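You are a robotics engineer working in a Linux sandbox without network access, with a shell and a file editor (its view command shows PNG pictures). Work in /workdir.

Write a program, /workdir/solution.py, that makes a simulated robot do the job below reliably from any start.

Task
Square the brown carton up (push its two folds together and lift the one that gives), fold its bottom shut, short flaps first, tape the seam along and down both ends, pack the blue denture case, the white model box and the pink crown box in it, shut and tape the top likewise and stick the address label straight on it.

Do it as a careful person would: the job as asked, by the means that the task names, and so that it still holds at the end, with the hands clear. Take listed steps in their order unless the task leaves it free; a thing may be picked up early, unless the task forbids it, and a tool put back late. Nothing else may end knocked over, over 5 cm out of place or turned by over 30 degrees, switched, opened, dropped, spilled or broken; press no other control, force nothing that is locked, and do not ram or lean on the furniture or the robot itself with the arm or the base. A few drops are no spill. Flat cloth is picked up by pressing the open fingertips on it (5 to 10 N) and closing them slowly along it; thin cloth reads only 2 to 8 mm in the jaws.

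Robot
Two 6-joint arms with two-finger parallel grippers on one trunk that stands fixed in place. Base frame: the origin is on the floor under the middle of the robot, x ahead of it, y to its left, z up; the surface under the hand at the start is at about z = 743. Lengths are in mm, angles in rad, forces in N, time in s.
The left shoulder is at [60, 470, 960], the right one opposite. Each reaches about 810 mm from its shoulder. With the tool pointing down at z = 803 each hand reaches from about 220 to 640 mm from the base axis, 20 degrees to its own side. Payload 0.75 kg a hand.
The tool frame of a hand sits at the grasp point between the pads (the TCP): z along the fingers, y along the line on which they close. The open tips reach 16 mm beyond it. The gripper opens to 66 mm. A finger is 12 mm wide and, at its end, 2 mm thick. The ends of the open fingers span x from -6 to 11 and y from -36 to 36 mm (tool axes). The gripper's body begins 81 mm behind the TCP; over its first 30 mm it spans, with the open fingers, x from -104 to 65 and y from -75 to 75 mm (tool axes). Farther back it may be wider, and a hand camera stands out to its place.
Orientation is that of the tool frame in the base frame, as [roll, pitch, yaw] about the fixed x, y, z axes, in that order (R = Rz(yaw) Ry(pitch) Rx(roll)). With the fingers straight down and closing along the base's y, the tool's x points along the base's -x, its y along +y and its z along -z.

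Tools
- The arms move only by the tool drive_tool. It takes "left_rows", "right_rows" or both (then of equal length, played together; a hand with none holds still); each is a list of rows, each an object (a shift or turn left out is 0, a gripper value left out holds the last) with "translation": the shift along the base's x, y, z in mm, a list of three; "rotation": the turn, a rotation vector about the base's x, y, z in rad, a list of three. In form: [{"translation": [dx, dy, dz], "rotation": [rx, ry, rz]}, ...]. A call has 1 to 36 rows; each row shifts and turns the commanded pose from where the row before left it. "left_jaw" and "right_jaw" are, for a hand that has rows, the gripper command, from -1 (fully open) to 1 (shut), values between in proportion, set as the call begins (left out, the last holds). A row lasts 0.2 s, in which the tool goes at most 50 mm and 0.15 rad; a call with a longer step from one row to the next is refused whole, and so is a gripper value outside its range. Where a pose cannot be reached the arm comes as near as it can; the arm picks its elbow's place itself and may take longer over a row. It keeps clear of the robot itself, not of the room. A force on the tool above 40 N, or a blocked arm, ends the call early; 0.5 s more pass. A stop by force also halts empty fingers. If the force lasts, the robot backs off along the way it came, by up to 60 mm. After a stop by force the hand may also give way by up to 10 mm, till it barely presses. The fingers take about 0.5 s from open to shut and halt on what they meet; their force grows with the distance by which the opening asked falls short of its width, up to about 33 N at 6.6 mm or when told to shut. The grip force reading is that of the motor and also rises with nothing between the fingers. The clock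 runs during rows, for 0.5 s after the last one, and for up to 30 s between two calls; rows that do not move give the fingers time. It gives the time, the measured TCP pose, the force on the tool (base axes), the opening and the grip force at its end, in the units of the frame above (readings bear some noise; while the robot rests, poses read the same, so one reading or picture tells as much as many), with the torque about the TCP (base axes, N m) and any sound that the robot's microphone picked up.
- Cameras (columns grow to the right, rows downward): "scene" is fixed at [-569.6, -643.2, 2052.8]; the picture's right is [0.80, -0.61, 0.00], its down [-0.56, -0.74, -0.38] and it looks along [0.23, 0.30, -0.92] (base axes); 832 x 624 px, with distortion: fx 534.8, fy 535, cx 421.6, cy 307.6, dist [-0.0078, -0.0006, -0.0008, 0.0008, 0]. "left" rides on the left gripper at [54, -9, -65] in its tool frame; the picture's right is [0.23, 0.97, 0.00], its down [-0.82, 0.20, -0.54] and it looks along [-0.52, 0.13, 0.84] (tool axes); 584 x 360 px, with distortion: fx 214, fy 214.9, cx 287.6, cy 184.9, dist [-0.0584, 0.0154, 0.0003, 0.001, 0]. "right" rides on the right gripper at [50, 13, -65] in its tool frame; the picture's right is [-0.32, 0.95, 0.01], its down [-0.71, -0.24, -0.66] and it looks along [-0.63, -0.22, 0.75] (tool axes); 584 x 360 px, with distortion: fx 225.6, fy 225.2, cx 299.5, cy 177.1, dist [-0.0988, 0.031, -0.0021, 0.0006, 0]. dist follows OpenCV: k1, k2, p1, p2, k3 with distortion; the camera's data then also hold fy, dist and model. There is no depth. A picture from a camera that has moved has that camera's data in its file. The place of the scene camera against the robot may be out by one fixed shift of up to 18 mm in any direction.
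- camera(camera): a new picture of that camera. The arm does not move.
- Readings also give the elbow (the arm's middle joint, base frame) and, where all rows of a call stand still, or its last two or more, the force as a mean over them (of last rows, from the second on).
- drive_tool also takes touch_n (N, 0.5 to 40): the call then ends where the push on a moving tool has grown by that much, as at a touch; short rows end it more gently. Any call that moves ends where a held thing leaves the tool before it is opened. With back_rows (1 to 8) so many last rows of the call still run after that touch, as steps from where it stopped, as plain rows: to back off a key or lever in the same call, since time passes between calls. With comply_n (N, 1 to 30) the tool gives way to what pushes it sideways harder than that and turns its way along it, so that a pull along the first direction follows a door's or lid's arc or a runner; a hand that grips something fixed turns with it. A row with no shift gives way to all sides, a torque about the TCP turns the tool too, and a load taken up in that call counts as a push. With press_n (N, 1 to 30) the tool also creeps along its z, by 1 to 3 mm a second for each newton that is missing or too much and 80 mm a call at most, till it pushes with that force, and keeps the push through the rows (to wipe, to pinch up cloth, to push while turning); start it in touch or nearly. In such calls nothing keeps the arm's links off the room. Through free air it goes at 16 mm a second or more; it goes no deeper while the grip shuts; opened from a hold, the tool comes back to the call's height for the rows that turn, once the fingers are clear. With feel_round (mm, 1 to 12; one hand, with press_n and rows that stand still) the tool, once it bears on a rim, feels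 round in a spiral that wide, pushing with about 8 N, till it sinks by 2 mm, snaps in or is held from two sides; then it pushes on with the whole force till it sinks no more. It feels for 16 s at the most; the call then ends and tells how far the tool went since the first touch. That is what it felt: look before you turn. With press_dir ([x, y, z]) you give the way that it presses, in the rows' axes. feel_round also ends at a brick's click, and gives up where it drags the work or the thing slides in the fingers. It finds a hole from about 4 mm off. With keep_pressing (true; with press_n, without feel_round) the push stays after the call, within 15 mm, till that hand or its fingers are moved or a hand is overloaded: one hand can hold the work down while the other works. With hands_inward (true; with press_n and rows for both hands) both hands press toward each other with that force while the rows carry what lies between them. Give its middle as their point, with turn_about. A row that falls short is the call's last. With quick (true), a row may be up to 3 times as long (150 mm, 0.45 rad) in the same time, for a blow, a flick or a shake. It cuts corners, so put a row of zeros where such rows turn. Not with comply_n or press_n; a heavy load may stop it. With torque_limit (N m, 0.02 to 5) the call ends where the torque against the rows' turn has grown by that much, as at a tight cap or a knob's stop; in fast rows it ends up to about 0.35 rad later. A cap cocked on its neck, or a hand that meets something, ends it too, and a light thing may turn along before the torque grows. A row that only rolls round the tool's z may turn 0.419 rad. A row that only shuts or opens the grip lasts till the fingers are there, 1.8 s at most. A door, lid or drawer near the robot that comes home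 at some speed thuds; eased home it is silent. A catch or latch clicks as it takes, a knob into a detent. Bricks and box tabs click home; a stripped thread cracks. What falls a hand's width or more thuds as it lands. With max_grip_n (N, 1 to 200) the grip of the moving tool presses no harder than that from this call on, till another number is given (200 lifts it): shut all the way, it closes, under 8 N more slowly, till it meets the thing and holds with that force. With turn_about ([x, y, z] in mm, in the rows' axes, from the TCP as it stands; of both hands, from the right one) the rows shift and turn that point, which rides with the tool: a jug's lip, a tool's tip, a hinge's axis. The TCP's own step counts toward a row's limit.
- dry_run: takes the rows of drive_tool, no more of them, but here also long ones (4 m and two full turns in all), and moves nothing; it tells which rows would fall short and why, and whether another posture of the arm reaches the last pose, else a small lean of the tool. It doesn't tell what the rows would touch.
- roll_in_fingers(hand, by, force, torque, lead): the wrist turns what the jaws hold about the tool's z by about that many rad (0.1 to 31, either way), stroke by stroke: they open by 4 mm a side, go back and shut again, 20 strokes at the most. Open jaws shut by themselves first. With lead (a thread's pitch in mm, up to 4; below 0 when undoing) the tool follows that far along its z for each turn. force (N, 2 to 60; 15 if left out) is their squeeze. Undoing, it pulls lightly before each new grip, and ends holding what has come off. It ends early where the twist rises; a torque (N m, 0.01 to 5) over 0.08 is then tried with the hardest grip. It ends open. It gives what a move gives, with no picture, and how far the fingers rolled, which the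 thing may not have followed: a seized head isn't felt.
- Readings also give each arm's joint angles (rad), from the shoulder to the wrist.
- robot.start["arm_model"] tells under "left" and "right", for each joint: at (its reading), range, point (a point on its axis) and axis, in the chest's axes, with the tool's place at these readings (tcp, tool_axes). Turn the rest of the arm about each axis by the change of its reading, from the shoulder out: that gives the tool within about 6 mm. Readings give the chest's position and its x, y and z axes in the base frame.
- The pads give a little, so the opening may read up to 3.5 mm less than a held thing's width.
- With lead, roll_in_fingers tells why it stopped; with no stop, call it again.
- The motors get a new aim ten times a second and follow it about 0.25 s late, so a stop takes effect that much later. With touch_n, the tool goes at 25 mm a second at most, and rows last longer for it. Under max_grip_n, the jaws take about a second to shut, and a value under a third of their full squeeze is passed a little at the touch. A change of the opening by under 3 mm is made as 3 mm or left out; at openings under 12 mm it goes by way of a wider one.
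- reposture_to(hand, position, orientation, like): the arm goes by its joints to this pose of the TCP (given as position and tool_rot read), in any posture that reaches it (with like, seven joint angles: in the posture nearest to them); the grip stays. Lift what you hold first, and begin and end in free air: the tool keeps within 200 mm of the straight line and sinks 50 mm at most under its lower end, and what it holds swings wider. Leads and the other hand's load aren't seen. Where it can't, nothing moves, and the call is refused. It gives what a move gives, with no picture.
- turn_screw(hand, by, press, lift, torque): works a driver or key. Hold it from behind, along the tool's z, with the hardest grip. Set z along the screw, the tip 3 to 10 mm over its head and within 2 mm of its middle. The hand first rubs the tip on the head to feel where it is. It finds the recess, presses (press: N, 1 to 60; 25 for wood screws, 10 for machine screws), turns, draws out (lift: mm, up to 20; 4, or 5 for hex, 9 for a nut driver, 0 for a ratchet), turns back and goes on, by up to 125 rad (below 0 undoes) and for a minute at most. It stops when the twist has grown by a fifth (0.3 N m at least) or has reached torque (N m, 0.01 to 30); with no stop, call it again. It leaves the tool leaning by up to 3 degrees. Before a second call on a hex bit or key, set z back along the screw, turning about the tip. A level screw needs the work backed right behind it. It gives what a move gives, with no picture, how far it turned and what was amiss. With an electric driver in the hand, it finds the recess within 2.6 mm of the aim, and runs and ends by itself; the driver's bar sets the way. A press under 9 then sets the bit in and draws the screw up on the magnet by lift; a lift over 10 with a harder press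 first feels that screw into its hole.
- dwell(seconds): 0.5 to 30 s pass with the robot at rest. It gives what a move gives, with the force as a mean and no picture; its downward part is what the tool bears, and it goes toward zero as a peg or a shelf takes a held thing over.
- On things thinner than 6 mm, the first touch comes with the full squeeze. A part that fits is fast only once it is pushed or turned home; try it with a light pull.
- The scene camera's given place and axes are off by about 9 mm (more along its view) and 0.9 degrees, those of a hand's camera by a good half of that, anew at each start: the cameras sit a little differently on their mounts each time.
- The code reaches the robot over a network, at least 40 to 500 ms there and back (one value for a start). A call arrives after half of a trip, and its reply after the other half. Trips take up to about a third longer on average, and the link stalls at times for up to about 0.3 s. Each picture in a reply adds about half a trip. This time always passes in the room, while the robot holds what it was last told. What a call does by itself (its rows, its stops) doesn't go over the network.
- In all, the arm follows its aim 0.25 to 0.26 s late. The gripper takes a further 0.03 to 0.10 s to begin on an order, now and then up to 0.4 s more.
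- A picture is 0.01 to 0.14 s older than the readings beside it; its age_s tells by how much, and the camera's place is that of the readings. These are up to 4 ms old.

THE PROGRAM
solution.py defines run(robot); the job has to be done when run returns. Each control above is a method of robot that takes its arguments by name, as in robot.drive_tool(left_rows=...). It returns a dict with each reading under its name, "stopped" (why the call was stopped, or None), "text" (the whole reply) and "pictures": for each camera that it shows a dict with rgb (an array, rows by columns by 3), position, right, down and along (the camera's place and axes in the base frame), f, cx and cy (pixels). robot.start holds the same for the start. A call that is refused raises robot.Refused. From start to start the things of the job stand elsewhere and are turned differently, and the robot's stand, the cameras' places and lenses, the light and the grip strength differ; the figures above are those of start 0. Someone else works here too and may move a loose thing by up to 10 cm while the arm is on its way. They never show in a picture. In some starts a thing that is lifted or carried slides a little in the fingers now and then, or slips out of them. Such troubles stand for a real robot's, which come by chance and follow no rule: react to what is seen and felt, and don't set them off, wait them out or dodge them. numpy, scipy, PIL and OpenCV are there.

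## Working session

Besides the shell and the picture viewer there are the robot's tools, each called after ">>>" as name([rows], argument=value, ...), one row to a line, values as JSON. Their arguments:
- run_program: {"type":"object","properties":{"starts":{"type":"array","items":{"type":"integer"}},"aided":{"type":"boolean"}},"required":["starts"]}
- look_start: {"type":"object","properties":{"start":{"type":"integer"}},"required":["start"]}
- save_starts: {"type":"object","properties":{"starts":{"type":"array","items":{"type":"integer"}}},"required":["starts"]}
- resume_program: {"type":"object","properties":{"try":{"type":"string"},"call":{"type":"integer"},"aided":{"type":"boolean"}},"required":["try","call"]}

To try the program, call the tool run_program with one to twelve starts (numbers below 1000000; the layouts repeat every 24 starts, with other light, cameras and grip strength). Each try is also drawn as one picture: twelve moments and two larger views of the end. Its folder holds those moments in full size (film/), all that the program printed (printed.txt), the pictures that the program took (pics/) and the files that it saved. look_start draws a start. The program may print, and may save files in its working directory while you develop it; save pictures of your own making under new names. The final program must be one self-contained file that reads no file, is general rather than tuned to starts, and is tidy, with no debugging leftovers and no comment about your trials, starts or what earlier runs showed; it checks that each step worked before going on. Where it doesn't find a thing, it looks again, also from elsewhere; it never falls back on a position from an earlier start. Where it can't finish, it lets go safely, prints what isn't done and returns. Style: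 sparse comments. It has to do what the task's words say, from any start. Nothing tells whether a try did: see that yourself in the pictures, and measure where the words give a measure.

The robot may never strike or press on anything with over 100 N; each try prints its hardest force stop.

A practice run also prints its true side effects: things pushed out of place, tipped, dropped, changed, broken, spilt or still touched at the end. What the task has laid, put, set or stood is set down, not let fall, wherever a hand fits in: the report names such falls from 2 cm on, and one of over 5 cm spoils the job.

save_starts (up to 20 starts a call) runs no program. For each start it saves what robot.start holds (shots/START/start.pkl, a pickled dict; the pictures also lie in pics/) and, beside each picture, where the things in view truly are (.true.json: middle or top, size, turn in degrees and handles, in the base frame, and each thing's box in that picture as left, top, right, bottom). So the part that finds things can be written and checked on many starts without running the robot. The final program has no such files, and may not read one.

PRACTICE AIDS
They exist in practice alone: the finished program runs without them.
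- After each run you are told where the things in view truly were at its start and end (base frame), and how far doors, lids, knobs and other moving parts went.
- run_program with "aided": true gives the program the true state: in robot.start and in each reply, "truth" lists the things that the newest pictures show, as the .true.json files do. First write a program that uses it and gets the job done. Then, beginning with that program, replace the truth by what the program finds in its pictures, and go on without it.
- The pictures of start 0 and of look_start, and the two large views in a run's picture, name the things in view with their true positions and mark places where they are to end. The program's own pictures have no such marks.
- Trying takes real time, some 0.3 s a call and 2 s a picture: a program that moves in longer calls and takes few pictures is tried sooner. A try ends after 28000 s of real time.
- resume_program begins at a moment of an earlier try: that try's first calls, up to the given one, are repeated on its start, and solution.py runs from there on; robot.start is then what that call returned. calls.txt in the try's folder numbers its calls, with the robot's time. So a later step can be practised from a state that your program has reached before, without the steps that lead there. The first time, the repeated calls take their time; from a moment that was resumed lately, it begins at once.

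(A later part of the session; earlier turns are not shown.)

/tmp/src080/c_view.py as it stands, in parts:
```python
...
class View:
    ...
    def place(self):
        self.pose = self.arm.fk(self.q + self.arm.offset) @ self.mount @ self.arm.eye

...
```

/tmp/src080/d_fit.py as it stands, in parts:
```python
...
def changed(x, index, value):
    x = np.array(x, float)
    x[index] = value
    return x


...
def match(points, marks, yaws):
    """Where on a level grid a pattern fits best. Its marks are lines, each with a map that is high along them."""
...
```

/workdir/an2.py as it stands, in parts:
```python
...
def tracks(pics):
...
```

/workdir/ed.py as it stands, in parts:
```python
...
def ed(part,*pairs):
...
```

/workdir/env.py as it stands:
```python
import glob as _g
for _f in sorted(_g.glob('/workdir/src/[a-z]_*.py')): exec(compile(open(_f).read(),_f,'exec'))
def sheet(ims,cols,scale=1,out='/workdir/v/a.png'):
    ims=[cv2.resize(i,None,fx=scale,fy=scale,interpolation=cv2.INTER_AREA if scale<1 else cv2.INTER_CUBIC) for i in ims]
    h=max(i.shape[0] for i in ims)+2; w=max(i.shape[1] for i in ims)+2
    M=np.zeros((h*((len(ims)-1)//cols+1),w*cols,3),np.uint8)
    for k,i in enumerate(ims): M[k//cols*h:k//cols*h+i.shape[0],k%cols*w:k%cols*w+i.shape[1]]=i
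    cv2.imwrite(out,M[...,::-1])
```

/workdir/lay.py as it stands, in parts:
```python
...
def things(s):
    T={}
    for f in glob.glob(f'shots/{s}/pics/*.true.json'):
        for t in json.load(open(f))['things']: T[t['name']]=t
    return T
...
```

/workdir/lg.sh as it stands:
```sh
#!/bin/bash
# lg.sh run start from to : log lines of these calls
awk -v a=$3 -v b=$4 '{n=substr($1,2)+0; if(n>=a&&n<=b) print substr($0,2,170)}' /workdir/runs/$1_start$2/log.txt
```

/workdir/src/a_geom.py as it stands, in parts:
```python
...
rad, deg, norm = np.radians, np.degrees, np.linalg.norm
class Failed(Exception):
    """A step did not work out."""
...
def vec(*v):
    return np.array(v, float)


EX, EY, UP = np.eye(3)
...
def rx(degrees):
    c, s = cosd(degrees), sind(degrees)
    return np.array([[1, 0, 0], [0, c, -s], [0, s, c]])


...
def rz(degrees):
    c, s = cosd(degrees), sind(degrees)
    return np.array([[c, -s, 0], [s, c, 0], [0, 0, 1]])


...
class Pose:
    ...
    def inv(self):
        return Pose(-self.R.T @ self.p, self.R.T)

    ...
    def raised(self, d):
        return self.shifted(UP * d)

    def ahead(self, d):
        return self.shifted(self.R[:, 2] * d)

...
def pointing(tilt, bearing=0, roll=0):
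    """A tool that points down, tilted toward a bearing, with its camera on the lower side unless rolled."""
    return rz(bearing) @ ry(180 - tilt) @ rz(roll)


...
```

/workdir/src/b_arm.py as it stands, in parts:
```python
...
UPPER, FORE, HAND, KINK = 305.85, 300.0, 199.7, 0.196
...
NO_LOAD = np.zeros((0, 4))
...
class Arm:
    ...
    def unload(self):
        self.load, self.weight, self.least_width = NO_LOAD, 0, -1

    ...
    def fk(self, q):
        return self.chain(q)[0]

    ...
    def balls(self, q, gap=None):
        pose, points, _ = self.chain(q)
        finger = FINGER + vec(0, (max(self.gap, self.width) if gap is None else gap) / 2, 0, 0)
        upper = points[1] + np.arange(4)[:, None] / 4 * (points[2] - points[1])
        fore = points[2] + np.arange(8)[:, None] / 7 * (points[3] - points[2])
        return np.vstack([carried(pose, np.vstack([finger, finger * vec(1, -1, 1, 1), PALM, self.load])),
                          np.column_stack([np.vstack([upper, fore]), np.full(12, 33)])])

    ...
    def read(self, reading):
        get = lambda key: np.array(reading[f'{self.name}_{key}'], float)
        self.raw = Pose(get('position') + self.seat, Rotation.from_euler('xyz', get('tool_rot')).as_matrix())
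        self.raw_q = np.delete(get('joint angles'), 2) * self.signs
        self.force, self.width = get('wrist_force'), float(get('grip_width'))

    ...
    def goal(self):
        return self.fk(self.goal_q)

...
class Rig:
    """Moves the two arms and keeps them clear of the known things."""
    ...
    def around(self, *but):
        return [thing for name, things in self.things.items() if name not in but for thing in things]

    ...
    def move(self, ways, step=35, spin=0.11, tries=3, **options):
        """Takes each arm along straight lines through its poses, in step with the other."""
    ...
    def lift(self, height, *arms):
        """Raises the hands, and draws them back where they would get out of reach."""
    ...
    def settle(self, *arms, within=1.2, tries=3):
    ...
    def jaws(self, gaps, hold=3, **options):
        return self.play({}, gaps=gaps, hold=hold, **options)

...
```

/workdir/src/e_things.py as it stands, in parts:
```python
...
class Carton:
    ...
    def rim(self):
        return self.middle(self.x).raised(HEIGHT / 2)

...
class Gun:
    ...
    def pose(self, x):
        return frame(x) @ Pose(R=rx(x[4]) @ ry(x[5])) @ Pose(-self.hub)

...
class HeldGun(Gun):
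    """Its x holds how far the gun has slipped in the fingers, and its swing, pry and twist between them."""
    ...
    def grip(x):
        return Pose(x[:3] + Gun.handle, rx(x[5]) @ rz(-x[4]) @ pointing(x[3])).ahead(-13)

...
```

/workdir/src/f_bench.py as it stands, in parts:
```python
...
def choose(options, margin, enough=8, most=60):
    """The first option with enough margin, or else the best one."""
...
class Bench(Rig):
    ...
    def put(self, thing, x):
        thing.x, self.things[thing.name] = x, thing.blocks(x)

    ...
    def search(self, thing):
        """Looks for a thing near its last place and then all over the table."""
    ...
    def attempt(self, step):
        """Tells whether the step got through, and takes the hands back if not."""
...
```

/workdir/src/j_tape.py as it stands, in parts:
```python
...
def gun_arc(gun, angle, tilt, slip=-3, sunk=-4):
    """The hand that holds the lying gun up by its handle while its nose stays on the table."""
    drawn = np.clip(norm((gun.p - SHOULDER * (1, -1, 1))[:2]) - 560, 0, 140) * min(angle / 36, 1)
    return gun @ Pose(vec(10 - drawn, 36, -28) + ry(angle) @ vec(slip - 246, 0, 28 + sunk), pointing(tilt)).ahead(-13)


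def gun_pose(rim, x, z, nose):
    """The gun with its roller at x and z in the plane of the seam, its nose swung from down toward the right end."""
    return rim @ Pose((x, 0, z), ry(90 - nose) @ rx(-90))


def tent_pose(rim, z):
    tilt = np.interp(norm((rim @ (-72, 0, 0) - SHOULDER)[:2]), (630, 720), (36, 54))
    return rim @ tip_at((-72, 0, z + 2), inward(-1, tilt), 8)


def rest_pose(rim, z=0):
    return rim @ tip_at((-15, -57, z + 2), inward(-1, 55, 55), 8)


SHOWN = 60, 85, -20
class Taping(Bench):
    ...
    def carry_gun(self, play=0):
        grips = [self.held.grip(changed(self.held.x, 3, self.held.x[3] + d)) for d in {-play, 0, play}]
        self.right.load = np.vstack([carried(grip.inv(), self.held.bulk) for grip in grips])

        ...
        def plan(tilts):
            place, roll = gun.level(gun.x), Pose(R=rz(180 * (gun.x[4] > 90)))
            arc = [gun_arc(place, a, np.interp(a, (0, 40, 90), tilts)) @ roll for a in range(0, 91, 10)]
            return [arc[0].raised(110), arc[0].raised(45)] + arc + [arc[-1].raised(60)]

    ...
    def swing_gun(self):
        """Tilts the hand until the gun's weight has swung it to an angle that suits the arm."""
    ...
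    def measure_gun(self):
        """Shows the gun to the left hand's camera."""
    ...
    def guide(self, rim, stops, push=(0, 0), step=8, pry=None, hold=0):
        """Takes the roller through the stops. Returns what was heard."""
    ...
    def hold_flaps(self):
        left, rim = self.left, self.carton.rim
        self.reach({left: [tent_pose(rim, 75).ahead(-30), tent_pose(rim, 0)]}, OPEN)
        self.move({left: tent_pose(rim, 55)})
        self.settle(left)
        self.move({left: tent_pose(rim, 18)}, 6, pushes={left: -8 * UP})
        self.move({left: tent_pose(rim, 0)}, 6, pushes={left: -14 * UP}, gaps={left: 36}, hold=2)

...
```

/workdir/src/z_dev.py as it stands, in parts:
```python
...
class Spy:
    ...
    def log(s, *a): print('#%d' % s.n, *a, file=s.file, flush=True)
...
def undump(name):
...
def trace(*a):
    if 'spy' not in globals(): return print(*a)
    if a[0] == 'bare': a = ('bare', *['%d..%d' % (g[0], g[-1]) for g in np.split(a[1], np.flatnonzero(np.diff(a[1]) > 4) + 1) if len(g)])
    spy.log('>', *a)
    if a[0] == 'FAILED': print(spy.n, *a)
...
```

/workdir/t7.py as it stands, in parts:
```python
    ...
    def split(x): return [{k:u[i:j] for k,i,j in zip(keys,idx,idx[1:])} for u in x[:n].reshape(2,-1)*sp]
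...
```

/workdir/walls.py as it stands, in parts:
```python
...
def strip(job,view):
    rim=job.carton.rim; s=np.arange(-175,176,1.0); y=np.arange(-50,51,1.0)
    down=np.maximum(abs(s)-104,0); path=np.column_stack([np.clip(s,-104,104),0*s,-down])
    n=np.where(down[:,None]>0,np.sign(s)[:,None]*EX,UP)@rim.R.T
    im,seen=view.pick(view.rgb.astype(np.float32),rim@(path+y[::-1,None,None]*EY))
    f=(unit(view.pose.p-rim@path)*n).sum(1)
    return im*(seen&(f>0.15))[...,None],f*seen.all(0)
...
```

View /workdir/v/a.png

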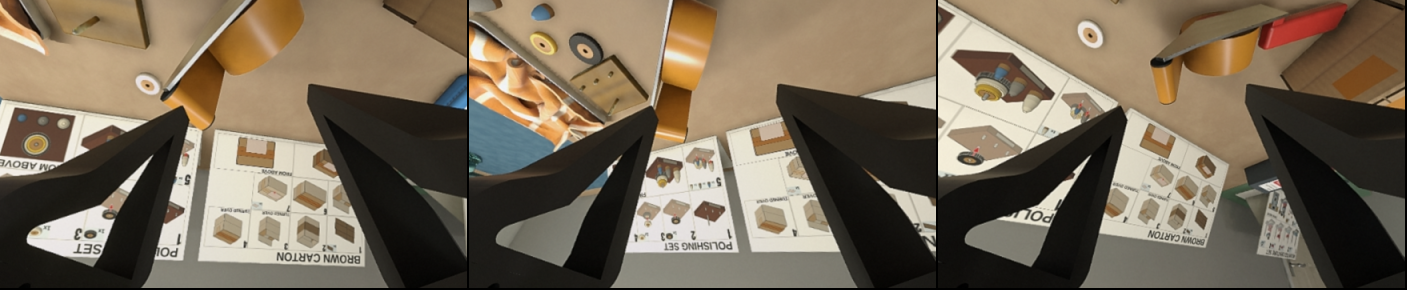

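```bash
cd /workdir; cat > t14.py <<'E'
exec(open('env.py').read())
import glob
for d in sorted(glob.glob('runs/082_start*')+glob.glob('runs/080_start*')):
    f=min(glob.glob(d+'/[0-9]*.pkl'),key=lambda f:int(f.split('/')[-1][:-4]))
    job,_,_=undump(f); c=job.things['clutter'][0][:,:3]; D=np.sort(cdist(c,c),1)
    nose=job.gun.pose(job.gun.x)@(12,0,0); lone=D[:,2]>45; k=c[~lone]; i=norm((k-nose)[:,:2],axis=1).argmin()
    print(d[5:],len(c),'lone',lone.sum(),c[lone&(c[:,0]<680)&(abs(c[:,1])<550)].round().astype(int).tolist(),'nose',nose.round()[:2],'near',(k[i]-nose).round())
E
OMP_NUM_THREADS=1 python3 t14.py | cut -c1-200; grep -n "def pointing" -A8 src/a_geom.py; grep -n "def calibrate" -A62 src/c_view.py | tail -22
```

```text
080_start0 429 lone 29 [[402, 268, 764], [485, 438, 852], [494, 377, 763]] nose [ 690. -452.] near [36. 75. -7.]
080_start10 385 lone 37 [[392, -527, 774], [432, -484, 780], [570, -498, 756], [612, -454, 757], [559, -424, 755], [620, -408, 753]] nose [ 759. -238.] near [ 49. -60.  -2.]
080_start11 438 lone 26 [[624, 536, 770], [676, -177, 796], [646, -489, 786]] nose [ 505. -572.] near [126. -74.  39.]
080_start16 449 lone 23 [[441, 296, 765]] nose [ 651. -547.] near [ -40. -159.    2.]
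080_start18 427 lone 28 [[545, 521, 867]] nose [ 656. -400.] near [64. -3. -1.]
080_start19 337 lone 28 [[463, 487, 769], [442, 491, 839], [608, -535, 762], [617, 398, 764], [428, 543, 859]] nose [ 692. -457.] near [161.  34.  -4.]
080_start20 493 lone 19 [[374, 518, 862], [412, 429, 763]] nose [ 701. -437.] near [105.  37.  -2.]
080_start21 363 lone 34 [[494, -542, 763], [510, 421, 763], [519, -467, 761], [552, -506, 767], [582, -333, 794], [349, -506, 785]] nose [ 619. -360.] near [141. -28.  -2.]
080_start23 367 lone 35 [[469, 383, 760], [487, 367, 757], [503, 508, 846], [489, 503, 840], [631, -491, 759], [564, -503, 758], [678, -248, 795]] nose [ 729. -237.] near [87. 53. -5.]
080_start5 433 lone 20 [] nose [ 731. -349.] near [55. 49. -7.]
080_start6 349 lone 21 [[580, 525, 760], [481, 198, 761], [526, 179, 758], [547, 303, 779], [577, 286, 861], [517, 337, 785]] nose [ 587. -619.] near [ 74. 121.  18.]
080_start8 354 lone 29 [[584, 365, 756], [249, -483, 781]] nose [ 569. -339.] near [ 79. -21.   5.]
082_start25 412 lone 30 [[658, 273, 776], [472, 256, 767], [477, 256, 768], [525, 449, 880], [415, 446, 767], [450, 365, 769], [523, 408, 865], [523, 446, 772]] nose [ 678. -493.] near [ 63. -16.  27.
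082_start27 384 lone 23 [[487, -537, 763], [443, -496, 763], [661, -339, 771], [531, 401, 762]] nose [ 609. -384.] near [63. 85. 16.]
082_start28 413 lone 32 [[600, -540, 766], [585, -503, 765]] nose [ 713. -374.] near [111. -24.   1.]
082_start29 378 lone 31 [[557, 367, 770], [596, 532, 858], [567, -498, 771], [567, -498, 771], [601, -530, 772], [555, 367, 770], [640, 513, 865]] nose [ 730. -350.] near [56. 56. -6.]
082_start30 385 lone 33 [[544, 265, 760], [654, -499, 760]] nose [ 587. -620.] near [ 42. -12.  17.]
082_start33 356 lone 38 [[474, -519, 771], [417, -519, 770], [585, 420, 862]] nose [ 662. -358.] near [57.  1. 13.]
082_start34 303 lone 33 [[615, -458, 754], [678, -388, 755], [609, -549, 764], [654, 470, 755]] nose [ 759. -239.] near [ 51. -59.  -3.]
082_start36 325 lone 29 [[539, 214, 767]] nose [ 570. -663.] near [ 85. -12.  37.]
082_start38 459 lone 23 [[625, 393, 763], [601, -534, 763], [585, -534, 763]] nose [ 644. -429.] near [145.  58.   2.]
082_start40 417 lone 29 [[447, 303, 767], [505, 396, 869], [499, 452, 867], [487, 495, 858], [499, 441, 857]] nose [ 653. -547.] near [149.  80.  -3.]
082_start46 445 lone 30 [[453, -450, 751], [523, -470, 754], [523, -471, 754], [665, -121, 757], [475, -506, 751]] nose [ 599. -299.] near [58. 73. -4.]
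082_start47 388 lone 19 [[449, 528, 764], [634, -543, 759], [441, -533, 781], [584, -419, 768]] nose [ 730. -237.] near [79. 47. -8.]
210:def pointing(tilt, bearing=0, roll=0):
211-    """A tool that points down, tilted toward a bearing, with its camera on the lower side unless rolled."""
212-    return rz(bearing) @ ry(180 - tilt) @ rz(roll)
213-
214-
215-def tip_at(point, R, across=2.5):
216-    return Pose(np.asarray(point, float) - R @ vec(across, 0, 16), R)
217-
218-
157-        V, W, r = blocks(doubt, np.arange(len(points)), len(points)), Jc.T @ Jp, (miss * weight[:, None]).ravel()
158-        H = D.T @ (Jc.T @ Jc - W @ V @ W.T).toarray() @ D + np.eye(len(x))
159-        step = -np.linalg.solve(H, D.T @ (Jc.T @ r - W @ (V @ (Jp.T @ r))) + x)
160-        x += step
161-        points -= (V @ (Jp.T @ r + W.T @ (D @ step))).reshape(-1, 3)
162-    cameras(x)
163-    return points[(np.bincount(point, norm(miss, axis=1) < 1) >= 3) & (np.trace(doubt, axis1=1, axis2=2) < 60)]
164-
165-
166-def balance(arm, views):
167-    """Takes the brightest of the nearly grey things in an arm's views for white."""
168-    pixels = np.vstack([view.rgb[::3, ::3].reshape(-1, 3) for view in views if view.arm is arm])
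169-    pixels = pixels[pixels.max(1) < 250]
170-    arm.white = np.median(pixels[pixels.min(1) >= np.percentile(pixels.min(1), 98.5)], axis=0)
171-
172-
173-def looking(arm, target, bearing, slope, distance):
174-    """A tool pose whose camera sees the target past the fingers."""
175-    R = pointing(90 - slope, bearing)
176-    return Pose(target - R[:, 2] * distance, R @ ry(-deg(np.arcsin(arm.sight[0])) - 18)) @ Pose(-CAMERA)
177-
178-
```

```bash
cd /workdir && cat > t14.py <<'E'
exec(open('env.py').read())
import glob
for d in sorted(glob.glob('runs/082_start*')+glob.glob('runs/080_start*')+glob.glob('runs/076_start*')):
    f=min(glob.glob(d+'/[0-9]*.pkl'),key=lambda f:int(f.split('/')[-1][:-4]))
    job,_,_=undump(f); c=job.things['clutter'][0][:,:3]
    k=c[(c[:,0]<640)&(c[:,1]>-450)&(c[:,1]<180)&(c[:,2]>job.floor+60)]
    if len(k): print(d[5:],k.round().astype(int).tolist()[:12])
E
OMP_NUM_THREADS=1 python3 t14.py | cut -c1-300; sed -n 85,156p src/c_view.py
```

```text
    ridge = np.maximum(np.sqrt(abs(across)) - 1.7 * np.sqrt(abs(slope[0] + slope[2] - across)), 0)
    return ridge / (ridge + floor + 1e-4)


def tie_points(views, gate):
    """Points that three or more views share, and rows of view, point and normalised picture position."""
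    uv, marks = zip(*(view.features for view in views))
    rays = [unit(np.column_stack([u, np.ones(len(u))])) @ view.pose.R.T for u, view in zip(uv, views)]
    first, links = np.cumsum([0] + [len(u) for u in uv]), [np.zeros((0, 2), int)]
    for i, j in itertools.combinations([i for i in range(len(views)) if len(uv[i]) > 15], 2):
        normals = unit(np.cross(rays[i], views[i].pose.p - views[j].pose.p))
        alike = marks[i] @ marks[j].T * (abs(normals @ rays[j].T) < gate)
        mate = alike.argmax(1)
        second, best = np.sqrt(np.maximum(2 - 2 * np.partition(alike, -2)[:, -2:], 0)).T
        own = np.flatnonzero((best < 0.78 * second) & (best < 0.5) & (alike.argmax(0)[mate] == np.arange(len(mate))))
        if gate > 0.02:
            agree = cv2.findEssentialMat(uv[i][own], uv[j][mate[own]], np.eye(3), cv2.RANSAC, 0.999, 1 / 220)[1] if len(own) > 13 else None
            own = own[agree.ravel() > 0] if np.count_nonzero(agree) > 12 else own[:0]
        links.append(np.column_stack([own + first[i], mate[own] + first[j]]))
    links, uv, rays = np.vstack(links), np.vstack(uv), np.vstack(rays)
    group = connected_components(sparse.coo_matrix((np.ones(len(links)), links.T), (len(uv),) * 2), directed=False)[1]
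    camera = np.repeat(np.arange(len(views)), np.diff(first))
    origins = np.array([v.pose.p for v in views])[camera]
    points, seen = [], []
    for label in np.flatnonzero(np.bincount(group) >= 3):
        own = np.flatnonzero(group == label)
        across = np.eye(3) - rays[own, :, None] * rays[own, None]
        point = np.linalg.lstsq(across.sum(0), np.einsum('nij,nj->i', across, origins[own]), rcond=None)[0]
        sight = point - origins[own]
        if len(set(camera[own])) >= 0.8 * len(own) and (unit(sight) * rays[own]).sum(1).min() > np.cos(gate) \
                and 100 < norm(sight, axis=1).min() < 1000:
            seen += [(camera[i], len(points), *uv[i]) for i in own]
            points.append(point)
    return np.reshape(points, (-1, 3)), np.reshape(seen, (-1, 4))


def calibrate(arms, views, gate):
    """Finds the joint offsets and the seats of arms and cameras by bundle adjustment. Returns the points that fit well."""
    points, seen = tie_points(views, gate)
    if len(points) < 40:
        raise Failed('the pictures share too little to calibrate the arms')
    camera, point = seen[:, :2].T.astype(int)
    spread = np.concatenate([rad([1, 0.4, 0.4, 3, 1.5, 2.4]), [3] * 5, [6], rad([0.3] * 3)])

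    def cameras(x):
        for arm, v in zip(arms, x.reshape(2, -1) * spread):
            arm.adjust(v[:6], v[6:9], Pose(v[9:12], turn(v[12:])))
        for view in views:
            view.place()
        return np.array([v.pose.p for v in views]), np.array([v.pose.R for v in views])

    def blocks(values, columns, count):
        shape = (values.shape[1] * len(values), values.shape[2] * count)
        return sparse.bsr_matrix((values, columns, np.arange(len(values) + 1)), shape=shape).tocsr()

    x = np.ravel([np.concatenate([arm.offset, arm.seat, arm.eye.p, turn_of(arm.eye.R)]) / spread for arm in arms])
    for k in range(18):
        moved = [cameras(x + d) for d in np.eye(len(x)) * 1e-3]
        C, R = cameras(x)
        D = np.array([np.hstack([c - C, turn_of(r @ R.transpose(0, 2, 1))]).ravel() for c, r in moved]).T * 1e3
        sight = points[point] - C[camera]
        local = np.einsum('nij,ni->nj', R[camera], sight)
        uv = local[:, :2] / local[:, 2:]
        miss = (uv - seen[:, 2:]) * 220
        weight = 1 / np.hypot(max(0.5, 60 * gate * 0.65 ** k), norm(miss, axis=1))
        P = np.concatenate([np.tile(np.eye(2), (len(uv), 1, 1)), -uv[:, :, None]], 2)
        P = P * (220 * weight / local[:, 2])[:, None, None] @ R[camera].transpose(0, 2, 1)
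        Jc = blocks(np.concatenate([-P, np.cross(P, sight[:, None])], 2), camera, len(views))
        Jp = blocks(P, point, len(points))
        V = np.tile(np.eye(3) * 1e-4, (len(points), 1, 1))
        np.add.at(V, point, P.transpose(0, 2, 1) @ P)
        doubt = np.linalg.inv(V)
```

```bash
cd /workdir && cat > t14.py <<'E'
exec(open('env.py').read())
import glob
for d in sorted(glob.glob('runs/082_start*')+glob.glob('runs/080_start*')+glob.glob('runs/076_start*')):
    f=min(glob.glob(d+'/[0-9]*.pkl'),key=lambda f:int(f.split('/')[-1][:-4]))
    job,_,_=undump(f); c=job.things['clutter'][0][:,:3]; D=np.sort(cdist(c,c),1)
    g=job.gun.pose(job.gun.x).inv()@c
    m=(g[:,0]<100)&(abs(g[:,1]-36)<90)&(g[:,2]>20)
    if m.any(): print(d[5:],m.sum(),np.column_stack([g[m],D[m,2]])[np.argsort(g[m,0])].round().astype(int).tolist()[:3])
E
OMP_NUM_THREADS=1 python3 t14.py | cut -c1-300
```

```text
076_start0 2 [[92, -9, 59, 65], [95, 62, 26, 21]]
076_start10 1 [[-19, 31, 22, 116]]
076_start2 8 [[69, -41, 26, 8], [74, -39, 32, 8], [75, -43, 31, 8]]
076_start6 1 [[66, -20, 39, 120]]
080_start18 6 [[93, -52, 23, 32], [95, -53, 33, 22], [96, -49, 54, 30]]
080_start21 1 [[-26, 26, 25, 178]]
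080_start23 1 [[-30, 33, 30, 157]]
080_start5 2 [[-10, 32, 28, 96], [95, 43, 23, 12]]
080_start6 2 [[67, -18, 40, 48], [95, -17, 79, 74]]
082_start25 12 [[72, -26, 27, 15], [74, -45, 37, 16], [77, -27, 33, 8]]
082_start30 11 [[56, -45, 31, 32], [64, -17, 34, 21], [69, -18, 40, 16]]
082_start33 3 [[71, -35, 42, 24], [73, -18, 27, 18], [76, -19, 25, 18]]
082_start36 10 [[89, 56, 33, 8], [93, 59, 40, 4], [93, 55, 40, 4]]
```

```bash
cd /workdir && cat > t14.py <<'E'
exec(open('env.py').read())
import glob
for d in sorted(glob.glob('runs/082_start*')+glob.glob('runs/080_start*')+glob.glob('runs/076_start*')):
    f=min(glob.glob(d+'/[0-9]*.pkl'),key=lambda f:int(f.split('/')[-1][:-4]))
    job,_,_=undump(f); c=job.things['clutter'][0][:,:3]; D=np.sort(cdist(c,c),1)
    m=(D[:,2]>60)&(c[:,2]>job.floor+70)&(c[:,0]<700)&(abs(c[:,1])<750)
    if m.any(): print(d[5:],m.sum(),np.column_stack([c[m],D[m,1],D[m,2]]).round().astype(int).tolist()[:6])
E
OMP_NUM_THREADS=1 python3 t14.py | cut -c1-300
```

```text
076_start0 1 [[684, 668, 896, 40, 62]]
076_start11 1 [[654, -678, 867, 49, 66]]
076_start15 2 [[694, 213, 818, 60, 61], [412, 661, 846, 75, 91]]
076_start6 1 [[693, -696, 895, 120, 127]]
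076_start7 2 [[692, -715, 925, 0, 64], [692, -715, 925, 0, 64]]
076_start8 2 [[688, 498, 840, 12, 70], [681, 506, 845, 12, 66]]
080_start10 1 [[451, 654, 853, 23, 70]]
080_start11 2 [[690, -648, 924, 21, 65], [668, -562, 834, 89, 90]]
080_start18 2 [[545, 521, 867, 39, 64], [533, 587, 869, 48, 67]]
080_start19 1 [[680, 667, 976, 61, 79]]
080_start20 3 [[374, 518, 862, 66, 75], [644, 551, 963, 72, 74], [690, 450, 993, 61, 71]]
080_start23 1 [[527, 564, 857, 62, 73]]
080_start6 1 [[669, -638, 843, 48, 74]]
082_start25 2 [[525, 449, 880, 44, 75], [523, 408, 865, 44, 63]]
082_start28 1 [[506, 586, 856, 82, 82]]
082_start29 2 [[658, 577, 860, 67, 77], [640, 513, 865, 49, 67]]
082_start34 1 [[432, 592, 845, 82, 225]]
```

```bash
cd /workdir && cat > t14.py <<'E'
exec(open('env.py').read())
np.set_printoptions(precision=2)
job,v,T=undump('runs/082_start46/fail.pkl'); r=job.right
job.carry_gun(20); B=r.balls(vec(0.45,-0.15,2.11,1.01,-0.18,-0.96)); c=job.things['clutter'][0]
D=cdist(B[:,:3],c[:,:3])-B[:,3:]-20; i,j=np.unravel_index(D.argmin(),D.shape); print(i,B[i],c[j],job.held.x,np.sort(cdist(c[j:j+1,:3],c[:,:3]))[0,:5])
print(c[(c[:,0]<720)&(abs(c[:,1]+200)<250)&(c[:,2]>800)].round())
sheet([undump(f'runs/082_start46/v{n}.pkl')[1][0].rgb[::-1,::-1] for n in (612,615)],2,0.9)
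E
ls runs/082_start46/v6[01]*; OMP_NUM_THREADS=1 python3 t14.py | cut -c1-300 | head -20
```

```text
runs/082_start46/v612.pkl
runs/082_start46/v615.pkl
35 [ 705.62 -265.56  897.4    15.  ] [ 738.85 -259.75  898.59   20.  ] [-29.53  -1.36  -4.38 143.3   -0.29   0.61] [ 0.   14.24 63.12 66.53 68.87]
[[ 691. -173.  814.   20.]
 [ 698. -160.  822.   20.]
 [ 709.  -91.  832.   20.]
 [ 690. -146.  807.   20.]
 [ 694. -142.  812.   20.]
 [ 695. -142.  811.   20.]
 [ 716. -144.  843.   20.]
 [ 715. -144.  844.   20.]
 [ 715. -115.  844.   20.]
 [ 720.   49.  841.   20.]
 [ 718.  -54.  847.   20.]
 [ 709.    3.  820.   20.]
 [ 714. -150.  846.   20.]
 [ 699. -159.  821.   20.]
 [ 706.  -76.  827.   20.]
 [ 691. -138.  804.   20.]
 [ 700.  -97.  821.   20.]
 [ 701. -151.  824.   20.]
 [ 697. -150.  814.   20.]
```

View /workdir/v/a.png

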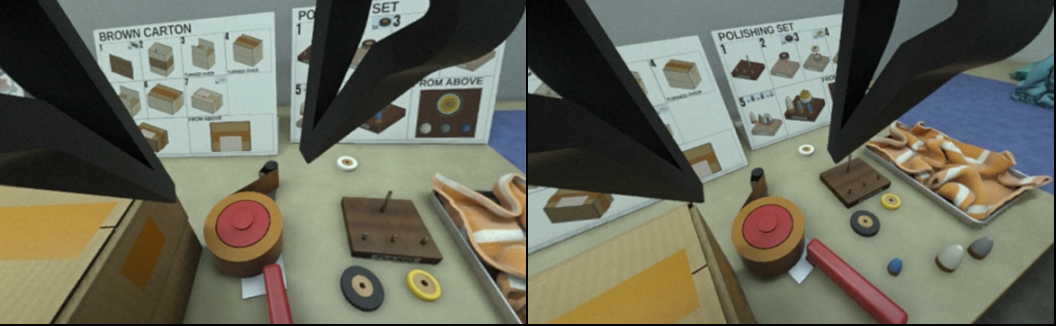

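```bash
cd /workdir && ./lg.sh 082 47 1006 1034 | grep -v "look:\|hold_edge" | cut -c1-150;  ./lg.sh 082 47 1056 1067 | grep "see"; ./lg.sh 082 47 1116 1122
```

```text
1006 > held [ -0.   0.  -5. 142.  -8.   2.] 0.69 true swing 142 pry -8 h [ 1. -2. 15.]
1007 guide:1801 R tip 107,-4,316 lag -2,0,1 push 0,0,0 F -3,7,0 w24
1013 > see carton 399 -118 736 -87 -0 90 90 90 90 0.74 C=[467, -116, 782] y-88 t90 fb=90 ft=90 kb=90 kt=90 lb=89 lt=90 lw=89
1020 guide:1801 R tip -111,-4,224 lag -2,0,0 push 0,0,0 F 9,-5,-7 w24
1021 guide:1801 R tip -142,-5,191 lag -2,1,1 push 0,0,0 F 11,-4,-6 w23
1022 stick:1811 R tip -144,-4,191 lag -0,0,1 push 0,0,0 F 11,-3,-6 w23
1023    heard: rip
1023 guide:1801 R tip -129,2,194 lag -5,-6,-2 push 5,-0,0 F 9,-4,-6 w24
1023 > stick (-114, -43, -4) 1 0
1024 guide:1801 R tip -122,2,224 lag -3,-6,1 push 5,-0,0 F -14,5,-4 w25
1024 > up 
1025 guide:1801 R tip -64,-6,255 lag 2,2,2 push 0,0,0 F -10,5,-2 w22
1026 tape_left:1874 R tip -63,-6,256 lag -0,2,1 push 0,0,0 F -10,4,-3 w22
1027 guide:1801 R tip -62,-3,253 lag 1,-1,-7 push 0,0,-9 F -4,1,13 w22
1028    heard: snap
1028 guide:1801 R tip 84,-6,251 lag 1,2,-6 push 1,0,-9 F -5,2,5 w22
1028 > stroke again
1029 guide:1801 R tip -58,-6,276 lag -2,2,2 push 0,0,0 F 8,-3,-7 w22
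1030 guide:1801 R tip -59,-2,260 lag -1,-2,-14 push 0,0,-12 F -2,2,20 w22
1031 guide:1801 R tip 84,-7,250 lag 1,3,-4 push 1,0,-12 F -5,1,8 w24
1032 guide:1801 R tip 267,-6,292 lag -2,2,-3 push 0,0,0 F -2,4,-2 w22
1033 let_go:1842 L tip -38,-88,83 lag 1,0,2 push 0,0,0 F 9,1,-3 w14
1034 guide:1801 R tip 106,-5,314 lag -0,1,2 push 0,0,0 F 5,-3,-8 w22
1056 > see tape 610 -297 763 51 0 0 0.61 [([585.0, -334.0, 764.0], 49.0)]
1061 > see carton 398 -118 736 -87 -1 90 90 90 90 0.67 C=[467, -116, 782] y-88 t90 fb=90 ft=90 kb=90 kt=90 lb=89 lt=90 lw=89 rt=90
1116    heard: rip
1116 guide:1801 R tip -132,6,192 lag -3,-6,-1 push 5,-0,0 F 7,-4,-6 w24
1116 > stick (-114, -43, -4) 1 0
1117 guide:1801 R tip -123,5,223 lag -3,-6,1 push 5,-0,0 F -16,5,-2 w24
1117 > up 
1118 guide:1801 R tip -64,-2,252 lag 0,2,5 push 0,0,0 F -9,5,-2 w22
1119 tape_left:1874 R tip -65,-2,257 lag 1,1,-0 push 0,0,0 F -2,-1,-9 w22
1120    heard: snap, rip
1120 guide:1801 R tip -65,1,251 lag 2,-1,-6 push 0,0,-9 F -4,0,11 w22
1121    heard: rip, rip, rip, rip
1121 guide:1801 R tip 83,-2,250 lag 0,2,-5 push 1,-0,-9 F -5,2,6 w22
1122    heard: rip, snap
1122 guide:1801 R tip 264,-3,290 lag -1,2,-1 push 0,0,0 F -2,4,-4 w22
```

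```bash
cd /workdir && cat > t14.py <<'E'
exec(open('env.py').read())
import glob,re
for d in sorted(glob.glob('runs/082_start*')+glob.glob('runs/080_start2?')):
    L=open(d+'/log.txt').read().split('\n'); out=[]
    for i,l in enumerate(L):
        n=re.match(r'#(\d+)',l); n=n and int(n.group(1))
        if '> held' in l: nh=n
        if '> see carton' in l: nc=n; cx=vec(*map(float,l.split()[4:8]))
        if '> up' in l:
            j1,_,T=undump(f'{d}/v{nh}.pkl'); j2,_,T2=undump(f'{d}/v{nc}.pkl')
            if 'brown carton' not in T2: continue
            g=j1.right.pose@HeldGun.grip(j2.held.x).inv(); ey=rz(cx[3])[:,1]; t=T['red tape gun']
            ec=(vec(*t['centre'])-g@(-143,53,0))@ey; eh=(vec(*t['handles'][0])-g@(-236,36,0))@ey
            C=T2['brown carton']; es=(vec(*C['centre'])-72*rz(C['yaw'])[:,1]-cx[:3])@ey
            gl=[k for k in L[i-6:i] if 'guide' in k][-1]; ly=-int(re.search(r'lag (\S+)',gl).group(1).split(',')[1])
            out.append('s%d %dr err %.0f (c%.0f h%.0f) +%d'%(j2.held.x[3],l.count('rip'),ec+(ec-eh)*1.54-es,ec-es,eh-es,ly))
    print(d[5:],' | '.join(out[:6]))
E
OMP_NUM_THREADS=1 python3 t14.py
```

```text
080_start20 s137 2r err 141 (c142 h142) +2 | s142 0r err -2 (c-2 h-2) +5 | s135 2r err -5 (c-3 h-2) +5
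080_start21 s141 0r err 141 (c142 h142) +6 | s131 1r err -2 (c-2 h-1) +4
080_start23 s142 0r err 144 (c143 h142) +4 | s134 1r err 140 (c143 h145) +3
082_start25 s139 2r err 143 (c146 h147) +2 | s131 2r err -1 (c1 h2) +1
082_start27 s138 1r err 142 (c144 h146) +5 | s126 2r err -1 (c1 h2) +1
082_start28 s135 2r err 143 (c146 h147) +5 | s144 0r err -3 (c1 h3) +6
082_start29 s135 2r err 143 (c145 h147) +4 | s144 1r err 0 (c1 h2) +6
082_start30 s137 2r err 142 (c143 h144) +1 | s140 2r err -4 (c-1 h0) +3
082_start33 s140 0r err 142 (c142 h142) +6 | s150 0r err 144 (c141 h140) +7 | s129 2r err 142 (c141 h141) +3
082_start34 s141 1r err 141 (c144 h146) +5 | s143 0r err -2 (c0 h2) +7 | s135 1r err -2 (c0 h2) +4
082_start36 s129 2r err 143 (c145 h147) +2 | s131 2r err -3 (c1 h3) +0
082_start38 s136 2r err 144 (c145 h145) +2 | s132 2r err -2 (c1 h3) +1
082_start40 s147 0r err 141 (c141 h140) +5 | s138 2r err -2 (c-2 h-2) +2
082_start46 s145 0r err 142 (c141 h140) +6 | s143 0r err 142 (c140 h139) +6 | s140 1r err 140 (c138 h137) +4 | s140 1r err 142 (c140 h140) +3 | s141 1r err 140 (c139 h139) +4 | s142 0r err 141 (c139 h138) +5
082_start47 s141 0r err 142 (c142 h143) +5 | s144 1r err 143 (c144 h144) +4 | s141 0r err 0 (c-0 h-1) +6 | s143 0r err -1 (c-0 h0) +6 | s143 0r err -2 (c-1 h-0) +4 | s142 0r err -1 (c-1 h0) +5
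```

```bash
cd /workdir && cat ed.py && cat > e1.py <<'E'
from ed import ed
ed('j',
("SHOWN = 60, 85, -20","    def carry_gun"),
'''SHOWN = 60, 85, -20
STROKES = {-1: ((-120, -44, -2), (-138, 20, -25), (30, 10, -30), SHOWN),
           1: ((22, 10, -30), SHOWN, (128, 10, -86), (114, -26, -88), (225, -20, -74))}


class Taping(Bench):
    def taping_ways(self, rim, x=HeldGun.x, stops=STROKES[-1] + STROKES[1][2:]):
        grip = HeldGun.grip(x)
        return [{self.left: [tent_pose(rim, 60), tent_pose(rim, 0)], self.right: [gun_pose(rim, *stop) @ grip for stop in stops]},
                {self.left: [rest_pose(rim, 60), rest_pose(rim)]}]

''',
("    def swing_gun","    def measure_gun"),
'''    def swing_gun(self, least, most):
        """Tilts the hand until the gun's weight has swung it into that range against the friction of the fingers."""
        right, friction, way = self.right, 17, 0
        self.measure_gun()
        for _ in range(6):
            if least <= self.held.x[3] <= most:
                break
            short = (least + most) / 2 - self.held.x[3]
            friction, way = friction + np.clip(short * way, -4, 8), np.sign(short)
            pivot = Pose(right.goal.ahead(-120 if way > 0 else -HAND).p, self.carton.rim.R)
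            tilted = pivot @ Pose(R=rx(short + friction * way)) @ pivot.inv() @ right.goal
            self.move({right: tilted.raised(30 * (way < 0))}, spin=0.06, hold=3)
            self.measure_gun()

    def swing_range(self, end):
        """The arm reaches further with more swing, but the fingers hold the gun more firmly with less."""
        reach = lambda swing: self.right.plan(
            self.taping_ways(self.carton.rim, changed(HeldGun.x, 3, swing), STROKES[end])[0][self.right])[0]
        least, _ = choose(range(119 - 7 * end, 147, 2), reach, 5)
        trace('range', end, least, round(_))
        return least, max(least + 7, 138)

    def lay_gun(self):
        """Sets the gun down on its nose, too slanted to stand, and lowers its handle."""
        right, place, (slip, _, sunk, swing) = self.right, self.gun.pose(self.gun_home), self.held.x[:4]

        def lowering(steeper, last):
            tilts = last, swing + steeper - 62, swing + steeper - 70
            arc = [gun_arc(place, a, np.interp(a, (0, 60, 70), tilts), slip, sunk) for a in range(70, -1, -5)]
            return [Pose(arc[0].p + place.R @ vec(-60, 0, 65), place.R @ pointing(swing - 86)), arc[0].raised(55)] + arc

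        def suits(way):
            margin, track = right.plan(way[1:], self.around(), 46)
            return min(margin, 100 * (1.9 - abs(track[0][3])), right.plan(way[:1])[0] + 5)

        right.load = NO_LOAD
        way, margin = choose((lowering(steeper, last) for steeper in (0, 8, 16) for last in (40, 50, 30, 58, 20, 10, 0)), suits, 15)
        trace('lay', round(margin), [round(deg(np.arccos(-p.R[2, 2]))) for p in (way[0], way[2], way[-1])])
        for play, part in ((12, way[:1]), (0, way[1:])):
            self.carry_gun(play)
            self.reach({right: part})
        self.settle(right, within=3)
        for right.weight, part, step in ((3, way[2:3], 8), (1, way[3:7], 14), (1, way[7:], 18)):
            if norm(right.lag) > 22:
                raise Failed('the tape gun does not lie down')
            self.move({right: part}, step, hold=1)
        right.unload()
        self.jaws({right: 46})
        self.lift(50, right)
        self.put(self.gun, self.gun_home)
        self.gun.tumbled = False

''',
("        for force in (9, 12):","    def hold_flaps"),
'''        for force, y in ((9, 0), (12, 0), (10, 7)):
            line = line @ Pose(EY * y)
            self.guide(line, stops[:1], (0, -force), 6, hold=2)
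            if 'rip' in self.guide(line, stops[1:], (1, -force), 6) or y:
                return
            trace('stroke again')
            self.guide(line, [changed(stop, 1, 45) for stop in stops[::-1]], step=14)

''',
'''        rim = self.carton.rim
        self.hold_flaps()
''','''        rim = self.carton.rim
        beside = lambda x, z: [(x, z, max(self.floor + 58 - rim.p[2] - z, 0) / 4.1 - 82)]  # keeps the hand above low things
        self.hold_flaps()
''',
"(50, 12, -18), (96, 12, -18))\n            self.guide(line, [(128, 16, -35)","(50, 12, -18), (114, 12, -18))\n            self.guide(line, [(132, 16, -35)",
"""                self.guide(line, [(128, z, -82)])
""","""                self.guide(line, beside(128, z))
""",
"self.guide(line, [(114, z, -82)], (-5, 0), 6, -6, 3)","taken = 'rip' in self.guide(line, beside(114, z), (-5, 0), 6, -6, 3)",
"if self.right.lag @ rim.R[:, 0] < 3 or z == -60:","if self.right.lag @ rim.R[:, 0] < 3 + 3 * taken or z == -60:",
"self.guide(line, [(128, z, -82)], pry=-3)","self.guide(line, beside(128, z), pry=-3)",
"[(114, max(z - 36, -76), -82)]","beside(114, max(z - 34, -76, self.floor + 38 - rim.p[2]))",
"(-132, -43, -6), (-114, -43, -4), (5, 0), 10):\n            self.guide(line, [(-114, -10, -6)], (5, 0), 4, hold=1)",
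"(-132, -43, -6), (-114, -43, -5), (5, 0), 9.5):\n            self.guide(line, [(-114, -9, -14)], (5, 0), 5, self.held.x[4] + 2, 1)",
"[(-124, -2, -12), (-114, 22, -16)","[(-124, -2, -16), (-114, 22, -16)",
"            self.swing_gun()\n","            self.swing_gun(*self.swing_range(end))\n",
"""        self.attempt(self.measure_gun)
        if len(self.right.load):
            self.attempt(self.lay_gun)
""","""        for step in 3 * [lambda: self.swing_gun(132, 158), self.lay_gun]:
            if len(self.right.load):
                self.attempt(step)
""")
ed('e',"x = vec(-3, 1, 0, 139, 0, 0)","x = vec(-3, 1, 0, 133, 0, 0)")
E
python3 e1.py; cat dry_more.py; cat dry2.sh; grep -n "139\|49" src/j_tape.py
```

```text
import glob
def ed(part,*pairs):
    f=glob.glob(f'/workdir/src/{part}_*.py')[0]; s=open(f).read()
    for a,b in zip(pairs[::2],pairs[1::2]):
        if isinstance(a,tuple):
            assert s.count(a[0])==1,(s.count(a[0]),a[0]); i=s.index(a[0]); j=s.index(a[1],i+1) if a[1] else len(s); s=s[:i]+b+s[j:]
        else:
            assert s.count(a)==1,(s.count(a),a); s=s.replace(a,b)
    open(f,'w').write(s)
HeldGun.find=lambda s,v:(changed(s.x,4,0),1)
class _O:
    def __init__(s,*a,**k): pass
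    def refine(s,x,*a): return x,1
    def sweep(s,x,*a): return [x]
Outline=_O
_p=Rig.play
def _play(s,tracks,pushes=None,gaps=None,**o):
    r=_p(s,tracks,pushes,gaps,**o); s.heard='rip snap'; names=[f.name for f in traceback.extract_stack()]
    if 'take_gun' in names and s.right.gap==0: s.right.width=20
    return r
Rig.play=_play
Taping.bare_spots=lambda s:(setattr(s.carton,"taped",True),s.put(s.carton,changed(s.carton.x,range(5,9),90)),s.locate_carton(),[s.look(s.carton.rim @ (-104 * a.side, 0, -10), [a], 290, 2, (40, 48, 32)) for a in s.free_arms()],vec())[-1]
def inverted(s):
    s.carton=s.carton.turned(next(s.spots(s.work_cost,range(-100,-40,8)))); s.put(s.carton,changed(s.carton.x,range(5,9),90)); s.carton.taped=True
    for a in s.arms: arrive(a,a.ik(Pose((300,480*a.side,1060),pointing(0)),vec(0,0,2,0,1,0)))
Job.inverted=inverted
_p2=Rig.play
def _play2(s,*a,**o):
    r=_p2(s,*a,**o)
    if {'pack','move_box'} & {f.name for f in traceback.extract_stack()}:
        for a in s.arms:
            if a.gap==0: a.width=getattr(s,"ww",50)
    return r
Rig.play=_play2
_bn=Packing.bring_near
def bn(s,b):
    s.n=getattr(s,'n',0)+1
    if s.n>4: raise Failed('too many relays')
    _bn(s,b)
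Packing.bring_near=bn
Rig.hop=lambda s,a,q:Rig.play(s,{a:between(a.goal_q,q)},hop=1)
_pu=Packing.pick_up
def pu(s,b,a,g): s.ww=box_width(b.x[4:],g); _pu(s,b,a,g)
Packing.pick_up=pu
_O.best=lambda s,x,o:x
_lf=Label.find
Label.find=lambda s,v,a,f:(changed(s.x,3,job.carton.x[3]) if f>job.floor+5 else s.x,1)
_cl=Turning.clamp
def cl(s,ways,gap):
    for a,w in ways.items():
        m,tr=a.plan(w,s.around('carton'),gap)
        if m<3:
            r=[a.room(q) for q in tr]; B=[a.balls(q,gap) for q in tr]
            print('   CL',a.name,'room',round(min(r)*100),'at',int(np.argmin(r)),[(k[:5],round(v.min()),f'{v.argmin()}/{len(v)}') for k in s.things if k!='carton' and (v:=clearance(B,s.things[k])).min()<3])
    _cl(s,ways,gap)
Turning.clamp=cl
#!/bin/bash
# dry2.sh 'steps' [flags]: all 24 layouts on two CPUs
cd /workdir; export OMP_NUM_THREADS=1; s="$1"; shift
python3 dry.py "$s" $(seq 0 11) "$@" > /tmp/d1 2>&1 & python3 dry.py "$s" $(seq 12 23) "$@" > /tmp/d2 2>&1; wait
cat /tmp/d1 /tmp/d2 | sed -E 's/ +/ /g; s/ calls.*cpu/ cpu/; s/left/L/g; s/right/R/g; s/turn to|pack |\. ?/ /g; s/[][]//g; s/ +/ /g' | awk '/^[0-9]+ sim/{print $0 b; b=""; next}{b=b " |" $0} END{print b}'
51:        tilts, _ = choose(((5, 15, 49), (5, 10, 25), (0, 0, 0), (-5, -15, -35), (25, 35, 55)), lambda t: right.plan(plan(t))[0], 0)
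68:        self.carry_gun(12 + abs(49 - tilts[-1] * cosd(gun.x[4])))
```

```bash
cd /workdir && cat > e1.py <<'E'
from ed import ed
ed('j',"taken = 'rip' in self.guide(line, beside(114, z), (-5, 0), 6, -6, 3)","self.guide(line, beside(114, z), (-5, 0), 6, -6, 3)","< 3 + 3 * taken or","< 3 or")
s=open('dry_more.py').read()
s=s.replace("HeldGun.find=lambda s,v:(changed(s.x,4,0),1)","HeldGun.find=lambda s,v:(changed(s.x,[3,4],(job.sw,0)),1)")
s+='''
_tg=Taping.take_gun
def tg(s):
    s.sw=None; _tg(s); g=np.random.default_rng(int(abs(s.carton.x[:2].sum()))); s.sw=g.uniform(114,133); s.fr=g.uniform(15,28)
Taping.take_gun=tg
_p3=Rig.play
def _play3(s,tracks,*a,**o):
    if getattr(s,'sw',None) and len(s.right.load) and not s.in_hand:
        slant=lambda q:deg(np.arcsin((s.right.fk(q)@HeldGun.grip(changed(HeldGun.x,3,s.sw)).inv()).R[2,2]))
        if s.right.weight>2:
            for q in tracks.get(s.right,[]): s.sw+=slant(q)-np.clip(slant(q),-s.fr,s.fr)
            if s.right.weight==3: print('slant',round(slant(q)),'fr',round(s.fr))
    return _p3(s,tracks,*a,**o)
Rig.play=_play3
'''
open('dry_more.py','w').write(s)
E
python3 e1.py; cat dry.py | head -60; time ./dry2.sh "$(cut -d' ' -f2- ALL) finish" > /tmp/o.txt; python3 - <<'E'
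import re
for l in open('/tmp/o.txt'):
    p=l.strip().split('|'); print(p[0],'|'.join(x.strip() for x in p[1:] if re.search('range|lay|slant|trouble|FAIL|slide|Error',x))[:260])
E
```

```text
"""kinematic dry run from data/jN.pkl (or a run state): dry.py 'steps' N|path ..."""
exec(open('/workdir/t1.py').read())
def where(): return [f'{f.name}:{f.lineno}' for f in traceback.extract_stack() if f.filename[-12:-3].strip('/') and '/src/' in f.filename and 'b_arm' not in f.filename and 'z_dev' not in f.filename][-2:]
class Fake:
    class Refused(Exception): pass
    rows=calls=pics=0
def arrive(a,q): a.goal_q=q; a.raw_q=q-a.offset; a.raw=a.fk(a.raw_q); a.width=a.gap
def play(self,tracks,pushes=None,gaps=None,hold=0,**o):
    n=max([len(t) for t in tracks.values()]+[0]); at=lambda a,i:(tracks.get(a) or [a.goal_q])[min(i,len(tracks.get(a) or [0])-1)]; Fake.rows+=n+hold+2.5; Fake.calls+=1
    for a,v in (gaps or {}).items(): a.gap=a.width=v
    cl=[clearance(self.left.balls(at(self.left,i)),[self.right.balls(at(self.right,i))]) for i in range(0,n,2)]
    if cl and min(cl)<4: print('    arms %.0f'%min(cl),where())
    for a,t in tracks.items():
        if not t: continue
        r=[a.room(q) for q in t]; i=int(np.argmin(r)); j=abs(np.diff([a.goal_q]+t,axis=0)).max(); w=min(abs(q[4]) for q in t)
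        if r[i]<.02 or j>.65 or w<.12 and not o.get('hop'): print('   ',a.name,'room %.2f jump %.2f wrist %.2f'%(r[i],j,w),deg(t[i]).round(),where())
        B=[a.balls(q) for q in t[::-2]]
        for name,th in self.things.items():
            if name not in('carton',) and th and (c:=clearance(B,th).min())<-9 and '-c' in sys.argv: print('   ',a.name,name,round(c),where())
        arrive(a,t[-1])
    return True
Rig.play=play; Rig.hop=lambda s,a,q:play(s,{a:between(a.goal_q,q)},hop=1)
def pictures(s,*arms): Fake.pics+=len(arms); return [None]*len(arms)
Bench.pictures=pictures
for c in (Carton,Box,Gun,Label): c.find=lambda s,*a:(s.x,1)
if os.path.exists('/workdir/dry_more.py'): exec(open('/workdir/dry_more.py').read())
if '-v' not in sys.argv: trace=lambda *a:a[0] in('turn to','label','trouble')+('pack',)*('-p' in sys.argv) and print('  ',*a)
for s in sys.argv[2:]:
    if s[0]=='-': continue
    job=undump(f'data/j{s}.pkl') if s.isdigit() else undump(f'runs/{s}.pkl')[0]; job.robot=Fake; t=time.process_time(); Fake.rows=Fake.calls=Fake.pics=0
    for a in job.arms: arrive(a,a.goal_q)
    try:
        for step in sys.argv[1].split(): eval('job.'+step+'()'*('(' not in step))
    except Failed as e: print('   FAILED',step,e,[f.name+':%d'%f.lineno for f in traceback.extract_tb(e.__traceback__)[2:]])
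    print(s,'sim %.0fs calls %d pics %d cpu %.1f'%(Fake.rows*.2,Fake.calls,Fake.pics,time.process_time()-t))
0 sim 1206s cpu 9 7  slant 9 fr 17|slide 380 -120 -83 0 26|slant 20 fr 24
1 sim 1165s cpu 7 6  slant 15 fr 15|slide 380 -120 -83 2 23|slant 20 fr 24
2 sim 1200s cpu 11 7  slant 24 fr 24|slide 400 -120 -83 -101 25|slant 24 fr 24
3 sim 1255s cpu 19 5  slant 24 fr 24|slide 380 -120 -83 -6 19|slant 24 fr 24
4 sim 1158s cpu 12 3  slant 20 fr 24|slant 20 fr 24
5 sim 1248s cpu 24 7  slant 22 fr 22|slide 440 -140 -83 -227 14|slant 22 fr 22
6 sim 1332s cpu 17 0  slant 10 fr 17|slide 340 -140 -94 -6 36|slide 380 -160 -87 -127 20|slant 15 fr 17
7 sim 1155s cpu 26 4  slant 17 fr 17|slant 17 fr 17
8 sim 1102s cpu 19 4  slant 20 fr 24|slide 380 -120 -87 -369 16|slant 20 fr 24
9 sim 1218s cpu 12 4  slant 20 fr 24|slant 20 fr 24
10 sim 1106s cpu 13 3  slant 20 fr 24|slide 420 -80 -79 -114 11|slant 20 fr 22
11 sim 1139s cpu 17 5  slant 20 fr 24|slide 380 -160 -87 -125 22|slant 9 fr 17
12 sim 1211s cpu 17 0  slant 17 fr 17|slide 360 -160 -91 -267 9|slant 24 fr 24
13 sim 1204s cpu 10 7  slant 20 fr 24|slide 380 -120 -83 -4 23|slant 20 fr 24
14 sim 1195s cpu 15 1  slant 24 fr 24|slide 380 -100 -87 -6 20|slant 24 fr 24
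15 sim 1094s cpu 8 3  slant 20 fr 24|slide 380 -100 -83 -122 24|slant 24 fr 24
16 sim 1155s cpu 14 7  slant 24 fr 24|slide 380 -100 -87 -117 21|slant 24 fr 24
17 sim 1195s cpu 15 1  slant 15 fr 15|slant 20 fr 23
18 sim 1228s cpu 14 1  slant 24 fr 24|slide 380 -120 -83 -4 23|slant 24 fr 24
19 sim 1190s cpu 10 1  slant 20 fr 24|slide 400 -120 -83 -118 25|slant 20 fr 24
20 sim 1199s cpu 10 5  slant 10 fr 17|slide 380 -120 -83 2 22|slant 20 fr 24
21 sim 1094s cpu 9 7  slant 20 fr 24|slide 400 -100 -83 -373 19|slant 18 fr 22
22 sim 1175s cpu 28 0  slant 24 fr 24|slide 380 -100 -87 -101 14|slant 24 fr 24
23 sim 1214s cpu 11 3  slant 20 fr 24|slide 400 -120 -87 -120 26|slant 20 fr 24
 
real	3m12.651s
user	5m56.338s
sys	0m0.603s
```

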